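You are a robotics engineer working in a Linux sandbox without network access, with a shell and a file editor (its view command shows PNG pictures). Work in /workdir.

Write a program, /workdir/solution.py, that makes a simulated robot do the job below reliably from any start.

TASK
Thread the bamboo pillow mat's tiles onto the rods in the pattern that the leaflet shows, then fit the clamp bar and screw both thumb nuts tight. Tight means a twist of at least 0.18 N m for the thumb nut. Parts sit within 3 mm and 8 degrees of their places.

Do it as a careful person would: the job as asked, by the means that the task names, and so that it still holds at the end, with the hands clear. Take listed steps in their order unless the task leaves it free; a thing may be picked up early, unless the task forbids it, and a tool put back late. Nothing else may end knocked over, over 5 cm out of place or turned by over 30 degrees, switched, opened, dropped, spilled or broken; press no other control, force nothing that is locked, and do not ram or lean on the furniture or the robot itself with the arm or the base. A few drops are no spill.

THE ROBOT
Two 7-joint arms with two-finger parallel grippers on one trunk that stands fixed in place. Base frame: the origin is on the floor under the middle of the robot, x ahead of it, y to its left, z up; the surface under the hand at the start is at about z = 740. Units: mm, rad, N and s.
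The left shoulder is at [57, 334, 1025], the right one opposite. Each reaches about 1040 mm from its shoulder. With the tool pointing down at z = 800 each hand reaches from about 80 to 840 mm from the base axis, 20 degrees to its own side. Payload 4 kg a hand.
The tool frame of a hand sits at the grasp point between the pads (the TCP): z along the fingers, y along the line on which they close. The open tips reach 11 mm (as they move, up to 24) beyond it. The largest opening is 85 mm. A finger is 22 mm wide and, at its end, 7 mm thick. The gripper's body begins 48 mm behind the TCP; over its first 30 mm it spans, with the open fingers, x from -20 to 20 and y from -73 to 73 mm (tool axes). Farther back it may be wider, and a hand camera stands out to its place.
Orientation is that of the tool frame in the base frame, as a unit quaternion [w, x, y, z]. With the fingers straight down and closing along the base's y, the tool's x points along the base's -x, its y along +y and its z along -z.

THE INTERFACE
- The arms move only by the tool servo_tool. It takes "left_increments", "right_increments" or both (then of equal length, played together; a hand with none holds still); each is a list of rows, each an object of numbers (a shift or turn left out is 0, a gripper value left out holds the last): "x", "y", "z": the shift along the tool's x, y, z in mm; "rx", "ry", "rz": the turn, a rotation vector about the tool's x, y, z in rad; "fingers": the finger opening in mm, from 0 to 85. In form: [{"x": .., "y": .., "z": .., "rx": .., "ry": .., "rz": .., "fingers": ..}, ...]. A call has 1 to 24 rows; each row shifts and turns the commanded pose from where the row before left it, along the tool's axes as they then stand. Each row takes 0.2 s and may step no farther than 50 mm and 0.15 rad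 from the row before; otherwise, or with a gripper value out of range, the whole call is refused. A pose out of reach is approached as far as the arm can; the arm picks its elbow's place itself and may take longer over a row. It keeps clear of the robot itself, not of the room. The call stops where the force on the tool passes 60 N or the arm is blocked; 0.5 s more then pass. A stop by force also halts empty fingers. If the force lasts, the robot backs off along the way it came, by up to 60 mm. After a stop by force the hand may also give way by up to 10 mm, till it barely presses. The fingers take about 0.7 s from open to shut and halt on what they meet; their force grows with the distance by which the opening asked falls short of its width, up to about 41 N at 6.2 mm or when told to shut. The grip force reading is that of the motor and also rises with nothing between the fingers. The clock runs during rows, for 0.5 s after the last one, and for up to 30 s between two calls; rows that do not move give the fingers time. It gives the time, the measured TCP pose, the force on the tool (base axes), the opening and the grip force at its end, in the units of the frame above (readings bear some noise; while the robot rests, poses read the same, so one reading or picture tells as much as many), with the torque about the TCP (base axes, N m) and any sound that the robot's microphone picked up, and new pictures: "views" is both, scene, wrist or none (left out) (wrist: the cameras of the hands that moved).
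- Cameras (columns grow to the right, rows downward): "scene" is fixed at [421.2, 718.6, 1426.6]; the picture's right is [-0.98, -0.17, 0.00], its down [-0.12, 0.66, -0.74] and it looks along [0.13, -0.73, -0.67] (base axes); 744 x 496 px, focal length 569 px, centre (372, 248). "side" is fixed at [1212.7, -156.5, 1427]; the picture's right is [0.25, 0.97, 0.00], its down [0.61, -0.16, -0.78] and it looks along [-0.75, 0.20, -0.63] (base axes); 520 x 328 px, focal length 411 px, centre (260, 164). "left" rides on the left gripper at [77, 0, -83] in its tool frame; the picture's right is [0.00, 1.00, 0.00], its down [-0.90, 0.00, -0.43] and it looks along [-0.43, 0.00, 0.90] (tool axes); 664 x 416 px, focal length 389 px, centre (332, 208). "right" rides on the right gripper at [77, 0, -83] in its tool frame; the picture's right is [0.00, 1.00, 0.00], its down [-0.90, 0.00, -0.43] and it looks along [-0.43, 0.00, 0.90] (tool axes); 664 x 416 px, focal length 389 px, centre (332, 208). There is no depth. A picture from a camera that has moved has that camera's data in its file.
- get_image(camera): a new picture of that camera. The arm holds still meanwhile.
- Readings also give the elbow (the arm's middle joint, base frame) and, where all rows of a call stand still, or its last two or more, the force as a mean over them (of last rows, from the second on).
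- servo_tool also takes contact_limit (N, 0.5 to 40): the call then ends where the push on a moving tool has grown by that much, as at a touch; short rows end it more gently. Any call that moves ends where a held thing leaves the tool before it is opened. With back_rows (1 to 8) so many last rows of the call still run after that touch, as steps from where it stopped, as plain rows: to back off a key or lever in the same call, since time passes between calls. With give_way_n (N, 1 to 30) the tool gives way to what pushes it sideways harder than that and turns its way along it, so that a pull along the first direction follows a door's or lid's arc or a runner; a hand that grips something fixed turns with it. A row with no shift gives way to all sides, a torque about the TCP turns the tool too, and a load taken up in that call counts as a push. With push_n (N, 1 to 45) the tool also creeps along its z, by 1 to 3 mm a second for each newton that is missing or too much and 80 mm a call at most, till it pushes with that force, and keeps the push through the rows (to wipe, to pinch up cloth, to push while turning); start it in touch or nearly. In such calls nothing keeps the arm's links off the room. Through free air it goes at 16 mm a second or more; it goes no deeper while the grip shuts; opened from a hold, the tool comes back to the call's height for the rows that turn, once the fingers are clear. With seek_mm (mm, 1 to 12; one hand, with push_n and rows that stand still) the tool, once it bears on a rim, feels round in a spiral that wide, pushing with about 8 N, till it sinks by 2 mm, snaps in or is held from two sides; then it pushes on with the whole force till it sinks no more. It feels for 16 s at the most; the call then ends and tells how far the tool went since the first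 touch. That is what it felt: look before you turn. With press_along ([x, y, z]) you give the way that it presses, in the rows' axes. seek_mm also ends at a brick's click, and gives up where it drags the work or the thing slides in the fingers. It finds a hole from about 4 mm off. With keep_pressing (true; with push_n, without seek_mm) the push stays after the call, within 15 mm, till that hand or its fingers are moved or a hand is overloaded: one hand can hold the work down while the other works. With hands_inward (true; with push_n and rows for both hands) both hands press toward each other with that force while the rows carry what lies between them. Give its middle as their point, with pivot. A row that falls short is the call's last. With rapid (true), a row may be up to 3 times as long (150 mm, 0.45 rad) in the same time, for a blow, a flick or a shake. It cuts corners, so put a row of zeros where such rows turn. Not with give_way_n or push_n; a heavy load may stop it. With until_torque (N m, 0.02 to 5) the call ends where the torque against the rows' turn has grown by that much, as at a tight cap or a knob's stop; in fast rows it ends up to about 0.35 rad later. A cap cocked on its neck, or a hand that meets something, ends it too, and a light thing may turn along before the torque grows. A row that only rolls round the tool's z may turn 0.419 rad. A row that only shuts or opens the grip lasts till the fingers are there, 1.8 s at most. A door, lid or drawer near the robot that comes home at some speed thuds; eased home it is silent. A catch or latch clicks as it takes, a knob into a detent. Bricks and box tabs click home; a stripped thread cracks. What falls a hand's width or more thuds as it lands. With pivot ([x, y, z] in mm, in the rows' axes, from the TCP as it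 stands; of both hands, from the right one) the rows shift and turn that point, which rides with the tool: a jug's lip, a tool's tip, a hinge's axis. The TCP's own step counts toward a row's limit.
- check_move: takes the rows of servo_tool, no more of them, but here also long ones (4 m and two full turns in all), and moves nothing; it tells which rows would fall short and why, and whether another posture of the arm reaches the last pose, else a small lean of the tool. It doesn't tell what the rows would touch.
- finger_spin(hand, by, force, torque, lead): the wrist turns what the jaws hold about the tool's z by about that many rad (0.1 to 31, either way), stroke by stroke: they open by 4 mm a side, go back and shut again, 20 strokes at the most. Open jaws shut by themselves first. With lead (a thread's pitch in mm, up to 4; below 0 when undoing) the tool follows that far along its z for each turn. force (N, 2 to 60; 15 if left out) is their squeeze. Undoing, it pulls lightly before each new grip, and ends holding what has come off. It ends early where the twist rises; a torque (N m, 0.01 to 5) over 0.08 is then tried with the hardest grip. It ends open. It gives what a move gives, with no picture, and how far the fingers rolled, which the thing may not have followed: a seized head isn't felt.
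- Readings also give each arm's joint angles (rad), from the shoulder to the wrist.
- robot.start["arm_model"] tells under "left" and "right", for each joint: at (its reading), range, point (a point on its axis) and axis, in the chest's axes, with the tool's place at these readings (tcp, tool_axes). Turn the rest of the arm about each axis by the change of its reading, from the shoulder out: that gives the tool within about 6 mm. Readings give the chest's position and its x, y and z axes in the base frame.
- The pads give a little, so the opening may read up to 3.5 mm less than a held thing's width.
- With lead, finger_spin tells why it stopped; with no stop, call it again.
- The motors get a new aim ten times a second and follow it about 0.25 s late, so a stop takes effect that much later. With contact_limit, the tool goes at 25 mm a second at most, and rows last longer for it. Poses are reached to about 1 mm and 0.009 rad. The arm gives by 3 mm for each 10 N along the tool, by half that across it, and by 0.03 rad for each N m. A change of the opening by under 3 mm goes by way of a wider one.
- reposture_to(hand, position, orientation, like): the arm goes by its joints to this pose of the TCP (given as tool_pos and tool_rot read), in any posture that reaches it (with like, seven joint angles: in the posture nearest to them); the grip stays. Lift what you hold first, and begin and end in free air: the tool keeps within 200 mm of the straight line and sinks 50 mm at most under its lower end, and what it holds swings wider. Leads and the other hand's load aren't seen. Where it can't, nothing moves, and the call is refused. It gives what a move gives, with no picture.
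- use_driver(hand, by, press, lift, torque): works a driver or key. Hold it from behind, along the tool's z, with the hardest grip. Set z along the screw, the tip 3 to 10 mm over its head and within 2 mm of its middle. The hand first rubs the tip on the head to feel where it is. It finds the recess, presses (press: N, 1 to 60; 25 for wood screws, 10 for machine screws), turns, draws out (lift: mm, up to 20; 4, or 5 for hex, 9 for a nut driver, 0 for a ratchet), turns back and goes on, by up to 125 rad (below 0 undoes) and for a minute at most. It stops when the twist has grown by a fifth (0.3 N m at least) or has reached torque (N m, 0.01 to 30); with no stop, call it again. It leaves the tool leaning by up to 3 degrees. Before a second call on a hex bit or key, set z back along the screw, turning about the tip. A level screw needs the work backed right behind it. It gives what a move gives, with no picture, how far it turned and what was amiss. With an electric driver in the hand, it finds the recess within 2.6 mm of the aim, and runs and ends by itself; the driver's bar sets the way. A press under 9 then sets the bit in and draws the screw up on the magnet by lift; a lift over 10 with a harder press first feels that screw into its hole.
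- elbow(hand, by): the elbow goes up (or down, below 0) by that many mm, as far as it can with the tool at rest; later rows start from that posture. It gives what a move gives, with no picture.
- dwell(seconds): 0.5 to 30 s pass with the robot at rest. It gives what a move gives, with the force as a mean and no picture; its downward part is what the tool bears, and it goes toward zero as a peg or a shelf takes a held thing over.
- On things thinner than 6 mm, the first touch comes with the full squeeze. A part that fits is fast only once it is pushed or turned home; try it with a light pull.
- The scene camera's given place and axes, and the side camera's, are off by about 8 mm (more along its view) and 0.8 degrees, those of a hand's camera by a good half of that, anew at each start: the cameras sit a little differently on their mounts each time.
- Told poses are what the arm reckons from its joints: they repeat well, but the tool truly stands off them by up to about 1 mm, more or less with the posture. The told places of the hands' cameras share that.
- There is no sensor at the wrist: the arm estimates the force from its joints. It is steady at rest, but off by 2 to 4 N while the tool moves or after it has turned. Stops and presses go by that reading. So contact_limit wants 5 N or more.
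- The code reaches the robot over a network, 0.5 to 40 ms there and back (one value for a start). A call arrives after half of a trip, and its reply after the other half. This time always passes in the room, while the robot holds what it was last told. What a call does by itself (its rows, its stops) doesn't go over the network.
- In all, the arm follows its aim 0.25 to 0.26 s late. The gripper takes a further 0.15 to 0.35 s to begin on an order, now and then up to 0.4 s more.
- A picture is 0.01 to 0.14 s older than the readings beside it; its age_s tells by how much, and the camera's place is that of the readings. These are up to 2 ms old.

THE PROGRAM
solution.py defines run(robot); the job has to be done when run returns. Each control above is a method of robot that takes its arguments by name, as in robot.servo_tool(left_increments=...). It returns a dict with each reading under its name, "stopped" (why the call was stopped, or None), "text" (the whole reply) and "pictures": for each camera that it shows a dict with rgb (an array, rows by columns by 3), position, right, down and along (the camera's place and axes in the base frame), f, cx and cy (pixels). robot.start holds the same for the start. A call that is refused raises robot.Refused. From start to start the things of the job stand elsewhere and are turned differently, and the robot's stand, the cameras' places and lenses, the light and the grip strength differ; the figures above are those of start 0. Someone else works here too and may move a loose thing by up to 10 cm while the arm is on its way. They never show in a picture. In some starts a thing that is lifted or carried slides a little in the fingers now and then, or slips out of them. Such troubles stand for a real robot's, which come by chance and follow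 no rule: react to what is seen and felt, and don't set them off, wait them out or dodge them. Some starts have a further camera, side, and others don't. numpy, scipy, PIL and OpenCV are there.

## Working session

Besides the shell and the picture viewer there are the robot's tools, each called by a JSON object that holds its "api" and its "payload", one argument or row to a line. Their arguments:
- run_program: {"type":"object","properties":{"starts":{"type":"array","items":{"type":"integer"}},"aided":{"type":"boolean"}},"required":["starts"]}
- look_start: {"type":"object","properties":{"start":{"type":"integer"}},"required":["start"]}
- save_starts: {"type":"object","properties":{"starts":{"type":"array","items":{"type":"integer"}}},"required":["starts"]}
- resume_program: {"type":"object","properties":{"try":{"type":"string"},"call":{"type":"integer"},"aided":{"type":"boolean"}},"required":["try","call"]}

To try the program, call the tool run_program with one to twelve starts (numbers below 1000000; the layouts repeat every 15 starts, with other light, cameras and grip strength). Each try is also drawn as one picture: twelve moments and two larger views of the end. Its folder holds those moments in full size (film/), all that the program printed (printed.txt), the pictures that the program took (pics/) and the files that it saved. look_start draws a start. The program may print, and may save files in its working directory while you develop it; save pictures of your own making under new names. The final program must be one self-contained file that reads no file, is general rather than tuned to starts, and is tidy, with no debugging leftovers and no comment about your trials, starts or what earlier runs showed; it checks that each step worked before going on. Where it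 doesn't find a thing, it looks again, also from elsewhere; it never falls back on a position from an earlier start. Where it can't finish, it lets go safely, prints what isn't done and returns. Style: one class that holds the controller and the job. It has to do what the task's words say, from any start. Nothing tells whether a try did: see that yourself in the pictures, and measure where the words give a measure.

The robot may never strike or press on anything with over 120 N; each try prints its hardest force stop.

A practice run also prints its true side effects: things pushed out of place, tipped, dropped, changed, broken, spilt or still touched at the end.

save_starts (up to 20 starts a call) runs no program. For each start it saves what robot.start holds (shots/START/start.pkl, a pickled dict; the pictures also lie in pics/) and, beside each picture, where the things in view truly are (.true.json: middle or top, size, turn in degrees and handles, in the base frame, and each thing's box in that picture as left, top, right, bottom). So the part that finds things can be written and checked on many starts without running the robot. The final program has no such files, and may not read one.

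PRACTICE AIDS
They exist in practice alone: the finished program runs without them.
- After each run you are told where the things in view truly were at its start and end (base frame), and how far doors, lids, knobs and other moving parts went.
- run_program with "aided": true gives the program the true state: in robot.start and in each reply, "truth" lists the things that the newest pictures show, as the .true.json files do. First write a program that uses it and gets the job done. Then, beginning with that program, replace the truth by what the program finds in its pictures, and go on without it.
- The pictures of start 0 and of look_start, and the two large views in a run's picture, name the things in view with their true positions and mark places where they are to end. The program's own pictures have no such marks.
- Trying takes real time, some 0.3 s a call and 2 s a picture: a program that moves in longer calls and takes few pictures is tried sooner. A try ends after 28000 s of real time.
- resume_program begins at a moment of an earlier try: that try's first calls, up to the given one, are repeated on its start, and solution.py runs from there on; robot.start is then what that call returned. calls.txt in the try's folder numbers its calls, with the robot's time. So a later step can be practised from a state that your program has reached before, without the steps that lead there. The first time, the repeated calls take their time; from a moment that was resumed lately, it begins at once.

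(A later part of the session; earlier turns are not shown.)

```bash
cd /workdir && cp bak/solution_final_026.py solution.py && md5sum solution.py && d=$(ls -d runs/*_start216 | tail -1) && echo $d && cut -c1-1000 $d/log.txt; ls $d/pics | tail -8 | tr '\n' ' '
```

```text
3bc520705922777e005f9ab3b4c0b6c2  solution.py
runs/029_start216
[959]   block True 0.92 51 moved [-0.7  0.3  0. ] <727.1 104.3 740.0 y162.4>
[959]   NUT [ 77.7  -0.6 151.4] 0.89 real 5
[962]    extra finger_spin {'fingers rolled': 0.995, 'strokes': 2}
[962] SPIN 0.18 t: 1726.0 | left_tool_pos: [652.5, 128.4, 918.2] | left_tool_rot: [0.001, 0.982, 0.186, -0.003] | left_contact_force: [0.9, -0.6, -0.6] | left_mean force: [1.26, -0.54, -0.6] | left_wrist_torque: [0.12, 0.16, 0.07] | left_width: 39.4 | left_grip_force: 0.1 | left_joint angles: [0.138, 0.916, -0.487, 0.916, 0.384, 1.386, -0.902] | left_elbow: [389.0, 289.9, 1284.1] | right_tool_pos: [410.2, -539.7, 1039.4] | right_tool_rot: [0.0, 0.436, 0.9, -0.001] | right_contact_force: [1.3, 3.7, -0.2] | right_mean force: [1.21, 3.49, -0.22] | right_wrist_torque: [-0.45, -0.09, -0.02] | right_width: 36.3 | right_grip_force: 0.2 | right_joint angles: [-1.087, 0.34, -0.754, 1.566, 0.239, 1.33, 2.545] | right_elbow: [116.9, -454.0, 1423.0] | chest position: [0.3, -0.0, 1024.8] | chest axes: [[1.0, 0.0, 0.0], [0.0, 1.0, 0.0], [0.0, 0.0, 1.0]] | fingers rolled: 0.995 | strokes: 2
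[966]   block True 0.92 53 moved [0.5 0.1 0. ] <726.7 104.4 740.0 y162.3>
[966]   NUT [ 77.6  -0.6 151.7] 0.9 real 58
[969]    extra finger_spin {'fingers rolled': 0.995, 'strokes': 1}
[969] SPIN 0.25 t: 1739.4 | left_tool_pos: [652.9, 128.8, 918.2] | left_tool_rot: [-0.001, 0.993, -0.115, 0.001] | left_contact_force: [-1.6, 0.3, -0.1] | left_mean force: [-1.28, 0.41, 0.01] | left_wrist_torque: [0.04, -0.3, 0.0] | left_width: 38.6 | left_grip_force: 0.1 | left_joint angles: [0.182, 0.894, -0.37, 0.927, 0.295, 1.363, -0.251] | left_elbow: [382.0, 277.1, 1290.0] | right_tool_pos: [410.2, -539.7, 1039.4] | right_tool_rot: [0.0, 0.436, 0.9, -0.001] | right_contact_force: [1.2, 2.6, 1.3] | right_mean force: [1.16, 2.98, 1.06] | right_wrist_torque: [-0.23, -0.08, -0.13] | right_width: 36.3 | right_grip_force: 0.0 | right_joint angles: [-1.087, 0.34, -0.754, 1.566, 0.239, 1.33, 2.545] | right_elbow: [116.9, -454.0, 1423.0] | chest position: [0.3, -0.0, 1024.8] | chest axes: [[1.0, 0.0, 0.0], [0.0, 1.0, 0.0], [0.0, 0.0, 1.0]] | fingers rolled: 0.995 | strokes: 1
[973]   block True 0.94 51 moved [-0.6  0.2  0. ] <727.2 104.1 740.0 y162.3>
[973]   NUT [ 77.7  -0.6 151.3] 0.9 real 90
[976]    extra finger_spin {'fingers rolled': 0.995, 'strokes': 1}
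[976] SPIN 0.4 t: 1754.1 | left_tool_pos: [653.0, 128.4, 918.0] | left_tool_rot: [0.0, 0.993, -0.119, 0.0] | left_contact_force: [0.5, -0.3, 0.2] | left_mean force: [0.34, -0.52, 0.31] | left_wrist_torque: [-0.13, 0.29, -0.09] | left_width: 38.6 | left_grip_force: 0.0 | left_joint angles: [0.237, 0.88, -0.223, 0.927, 0.175, 1.353, -0.18] | left_elbow: [375.0, 260.1, 1294.1] | right_tool_pos: [410.2, -539.7, 1039.4] | right_tool_rot: [0.0, 0.436, 0.9, -0.001] | right_contact_force: [1.1, 3.8, 1.5] | right_mean force: [1.07, 3.55, 1.5] | right_wrist_torque: [-0.56, 0.0, 0.09] | right_width: 36.3 | right_grip_force: 0.0 | right_joint angles: [-1.087, 0.34, -0.754, 1.566, 0.239, 1.33, 2.545] | right_elbow: [116.9, -454.0, 1423.0] | chest position: [0.3, -0.0, 1024.8] | chest axes: [[1.0, 0.0, 0.0], [0.0, 1.0, 0.0], [0.0, 0.0, 1.0]] | fingers rolled: 0.995 | strokes: 1
[980]   block True 0.92 52 moved [-0.  -0.1  0. ] <727.2 104.2 740.0 y162.3>
[980]   NUT [ 77.7  -0.6 151.6] 0.9 real 117
[983] END [] t 1763.3 real 124
1024_left.json 1024_left.png 1031_left.json 1031_left.png 1038_left.json 1038_left.png 1045_left.json 1045_left.png 
```

```bash
cd /workdir && python3 - <<'E'
import cv2,numpy as np
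ims=[]
for f in ['1024','1031','1038','1045']:
    im=cv2.imread(f'/workdir/runs/029_start216/pics/{f}_left.png')
    h=cv2.cvtColor(im,cv2.COLOR_BGR2HSV)
    m=((h[...,0]>17)&(h[...,0]<32)&(h[...,1]>150)).astype(np.uint8)
    k,lab,st,cen=cv2.connectedComponentsWithStats(m)
    i=min((i for i in range(1,k) if st[i,4]>1000),key=lambda i:abs(cen[i]-[332,250]).sum())
    crop=cv2.resize(cv2.getRectSubPix(im,(100,100),tuple(map(float,cen[i]))),(320,320),interpolation=cv2.INTER_CUBIC)
    # phase of the 12-fold outline, lower half only
    yel=im[...,2].astype(np.float32)-im[...,0]
    a=np.radians(np.arange(0,180,.5));r=np.arange(20,50,.1)
    P=cv2.remap(yel,(cen[i][0]+np.cos(a)[:,None]*r).astype(np.float32),(cen[i][1]+np.sin(a)[:,None]*r).astype(np.float32),cv2.INTER_CUBIC)
    th=(np.median(P[:,:30])+np.median(P[:,-30:]))/2
    R=20+.1*(P>th).sum(1)
    A=np.c_[np.cos(12*a),np.sin(12*a),np.ones_like(a),np.cos(a),np.sin(a),np.cos(2*a),np.sin(2*a)]
    c=np.linalg.lstsq(A,R,rcond=None)[0];print(f,'corner phase deg',round(np.degrees(np.arctan2(c[1],c[0]))/12,2),'amp',round(np.hypot(c[0],c[1]),2))
    cv2.putText(crop,f,(5,20),0,.6,(0,0,255),2);ims.append(crop)
cv2.imwrite('/workdir/v/a.png',np.hstack(ims))
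E
```

```text
1024 corner phase deg -11.8 amp 0.22
1031 corner phase deg -11.54 amp 0.21
1038 corner phase deg -12.32 amp 0.23
1045 corner phase deg -10.76 amp 0.26
```

```bash
cd /workdir && grep -n "^HOVER\|^SAFE" solution.py; python3 - <<'E'
import glob,json,numpy as np
B={0:(529,65,-95),1:(541,-38,-88),2:(513,-65,-5),3:(589,-62,-171),4:(550,45,-90),5:(556,-28,-87),6:(726,104,163),7:(615,77,89),8:(581,17,-87),9:(643,7,-93),10:(549,3,-98),11:(403,28,-159),12:(681,36,-91),13:(535,-213,-91),14:(648,-240,-88)}
for d in sorted(glob.glob('runs/02[56]_*')):
    s=int(d[-3:]);x,y,a=B[s%15];a=np.radians(a)
    fs=sorted((f for f in glob.glob(d+'/pics/*.json') if ('left' in f or 'right' in f) and '/000_' not in f),key=lambda f:int(f.split('/')[-1].split('_')[0]))
    out=''
    for f in fs:
        c=json.load(open(f));r,dn,al=(np.array(c[k]) for k in('right','down','along'))
        X=-.9*dn-.43*al;Z=-.43*dn+.9*al
        t=np.array(c['position'])-77*X+83*Z
        u=(t[0]-x)*np.cos(a)+(t[1]-y)*np.sin(a);v=-(t[0]-x)*np.sin(a)+(t[1]-y)*np.cos(a)
        out+='S' if t[2]>1000 else 'p' if t[2]<880 else 'o' if abs(v)<35 and abs(u)<110 else 'm'
    print(s,out)
E
```

```text
686:SAFE = TABLE + ROD_TOPS.max() + 20  # the height of travel
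687:HOVER = 50.0                        # how far above a part the hand stops to look
200 SSSSSSoooooooopommpompompompommppompompompommpompompompommpompompompommSSpoooooooooopoooooooooooo
201 SSSSSSmoomoooopommpompompompommpompompompommpompompompommpompompompommSSSpoooooooooooooooooooooooooopoooooooooooo
202 SSSSSSomoooooopommpompompompommpompompompommpompompompooooommpompompomppmpmmSSSSSSompommSSpoooooooooopmpoooooooooooo
203 SSSSSSooooooooommpommpompompompommppompompompommpompompompppommpompompompommSSppooooooooooppoooooooooooo
204 SSSSSSomooomooooommmpommpompompompommpompompompommpompompompommpompompppompommSSpooooooooooopoooooooooooo
205 SSSSSSoooooooopommppompompompommpompompompommpompompompommpompompompommSSpoooooooooopoooooooooooo
206 SSSSSSoooooooopommpompompompommppompompompommpompompompommpompompompommSSpoooooooooopoooooooooooo
207 SSSSSSmmmoomoopommpompompompommpompompompommpompompompppommpompompompomSSSSSSompommSSpoooooooooopooooooooooooooooooooooo
208 SSSSSSoooommoopommpompompompommpompompompommpompompompommpompompompommSpooooooooooooooooppoooooooooooo
209 SSSSSSoooommmopommpompompompommpompompompommpompompompommpompompppompommSSpoooooooooopppppoooooooooooo
210 SSSSSSoooooooopommpompompompommpompompompommpompompompommpompompompommSSSpoooooooooopoooooooooooo
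211 SSSSSSoooooooopommppompompompommpompompompommpompompompommpompompompommSSpoooooooooopoooooooooooo
212 SSSSSSoooooooopommpompompompommpompompompommpompompompommpompompompommSpooooooooooopooooooooooooooo
213 SSSSSSoooooooopommpompompompommpompompompommpompompompommpompompompommSpoooooooooopoooooooooooo
214 SSSSSSoooooooopommppompompompommpompompompommpmmSSSpompompompommpompompomomppmpommSSpoooooooooopoooooooooooo
215 SSSSSSooooooooompommpompompompommpompompompommpompompompommpompompompommSSpoooooooooopoooooooooooo
216 SSSSSSmoomoooopommpompompompommpompompompommpompompoompommpompompompompoooooooooooooooooooooooooopooooooooooooooooooooooooooo
217 SSSSSSomoooooopommpompompompommpompompompommpompompompommpompompompommSpoooooooooopoooooooooooo
218 SSSSSSooooooooommpommppompompompommpompompompommpompompompppommpompompompommSSpoooooooooopoooooooooooo
219 SSSSSSomooomooooommmpommpompompompommpompompompommpompoompompommpompompppompommSSpoooooooooopoooooooooooo
220 SSSSSSooooooooommpommpompompompommpompompompommpompompompommpompompompommSSpoooooooooopoooooooooooo
221 SSSSSSoooooooopommpompomompompommpompompompommpompompompommpompompompommSSpoooooooooopoooooooooooo
222 SSSSSSmmooomoopommppompompompommpompompompommpompompompppommpompompompommSSpooooooooooooopooooooooooooooooooo
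223 SSSSSSoooommoopommpompompompommpompompompommpompompompommpompompompommSpoooooooooopommSoooooooooooo
```

```bash
cd /workdir && python3 - <<'E'
import glob,json,numpy as np,cv2
def F(s):
    d=glob.glob(f'runs/02[56]_start{s}')[0]
    return sorted((f for f in glob.glob(d+'/pics/*.png') if ('left' in f or 'right' in f) and '/000_' not in f),key=lambda f:int(f.split('/')[-1].split('_')[0]))
seq={202:'SSSSSSomoooooopommpompompompommpompompompommpompompompooooommpompompomppmpmmSSSSSSompommSSpoooooooooopmpoooooooooooo',
214:'SSSSSSoooooooopommppompompompommpompompompommpmmSSSpompompompommpompompomomppmpommSSpoooooooooopoooooooooooo',
223:'SSSSSSoooommoopommpompompompommpompompompommpompompompommpompompompommSpoooooooooopommSoooooooooooo',
221:'SSSSSSoooooooopommpompomompompommpompompompommpompompompommpompompompommSSpoooooooooopoooooooooooo'}
ims=[]
for s,pat,n in ((214,'pmmSSSp',8),(214,'pomomppm',8),(223,'pommSoo',6),(221,'pomomp',6),(202,'ppmpmmS',8),(202,'pmpooo',6)):
    i=seq[s].index(pat)
    for f in F(s)[i:i+n]:
        im=cv2.resize((255*(cv2.imread(f)/255)**.75).astype(np.uint8),(266,166),interpolation=cv2.INTER_AREA)
        cv2.putText(im,f"{s} {f.split('/')[-1][:5]}",(3,14),0,.5,(0,0,255),1);ims.append(im)
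cv2.imwrite('v/a.png',np.vstack([np.hstack(ims[i:i+6]) for i in range(0,len(ims),6)]))
E
```

```text
(no output)
```

View /workdir/v/a.png

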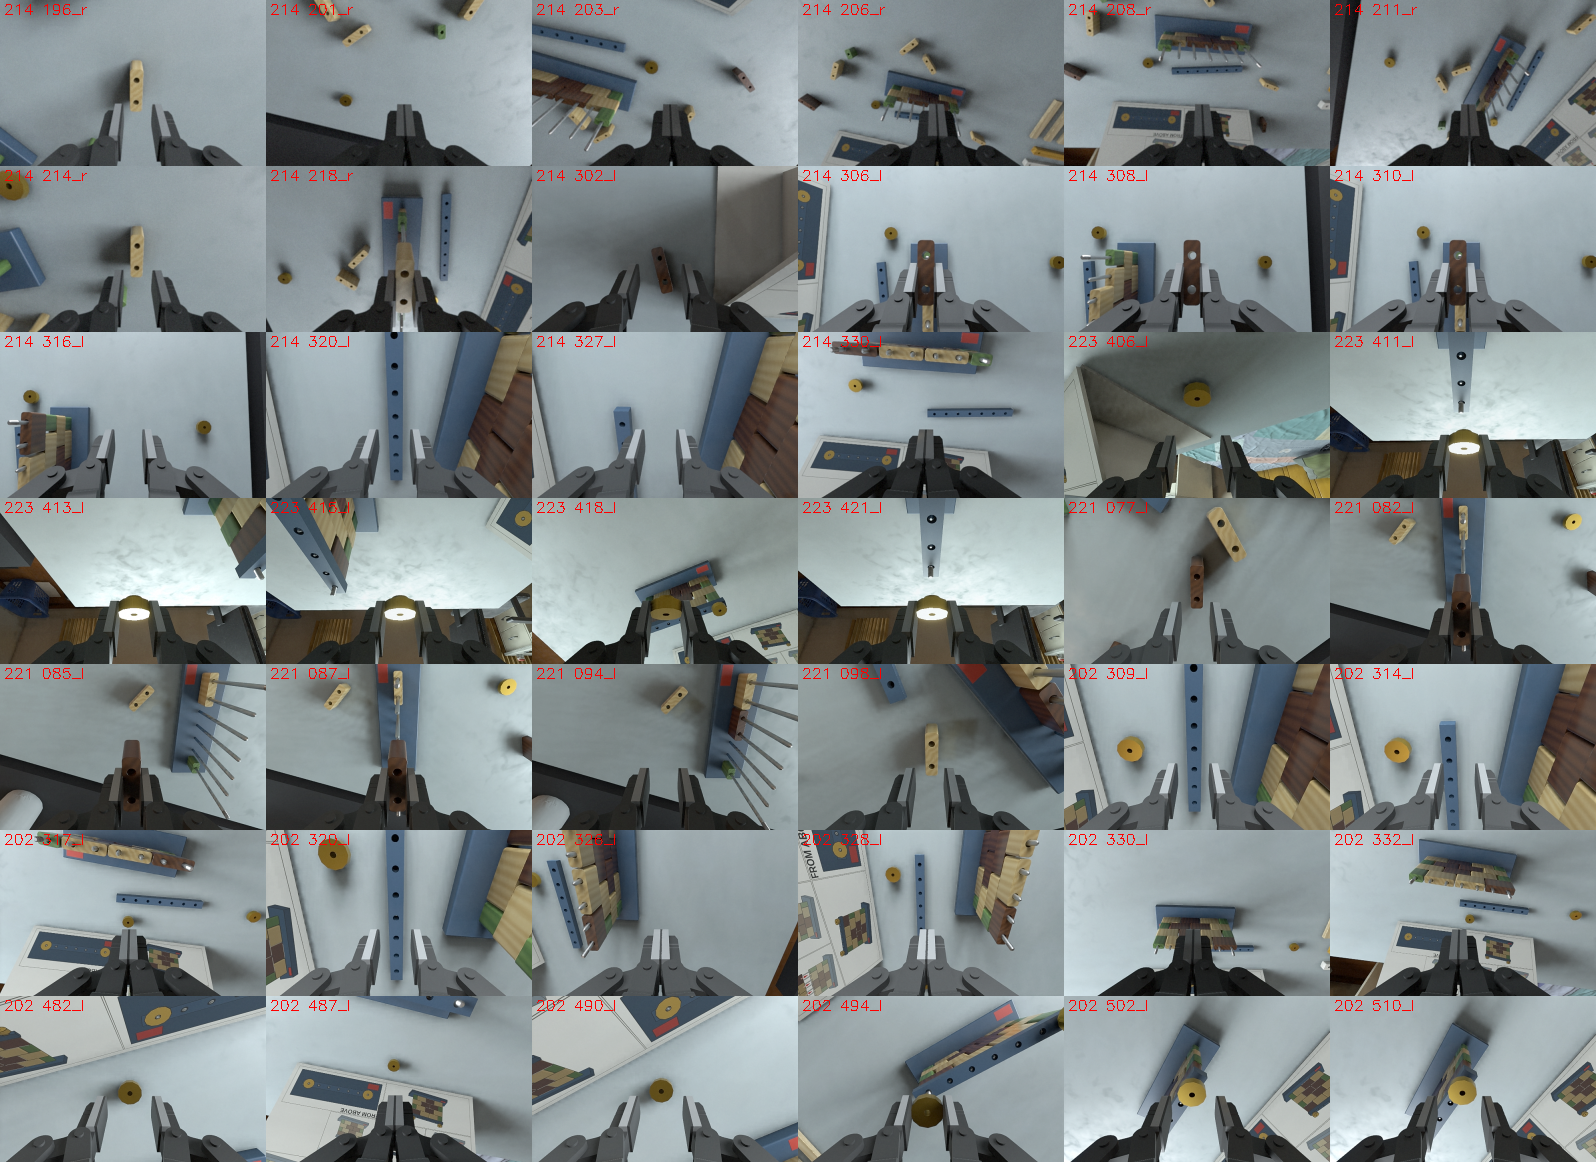

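```bash
cd /workdir && md5sum solution.py runs/025_start200/solution.py runs/026_start223/solution.py && python3 -c "import ast;ast.parse(open('solution.py').read())" && grep -n "open(\|pickle\|truth\|^import\|^from" solution.py
```

```text
3bc520705922777e005f9ab3b4c0b6c2  solution.py
3bc520705922777e005f9ab3b4c0b6c2  runs/025_start200/solution.py
3bc520705922777e005f9ab3b4c0b6c2  runs/026_start223/solution.py
7:from itertools import chain, islice, product
8:from types import SimpleNamespace as Record
10:import cv2
11:import numpy as np
12:from numpy.linalg import inv, norm
13:from scipy.ndimage import map_coordinates
14:from scipy.spatial.transform import Rotation
```

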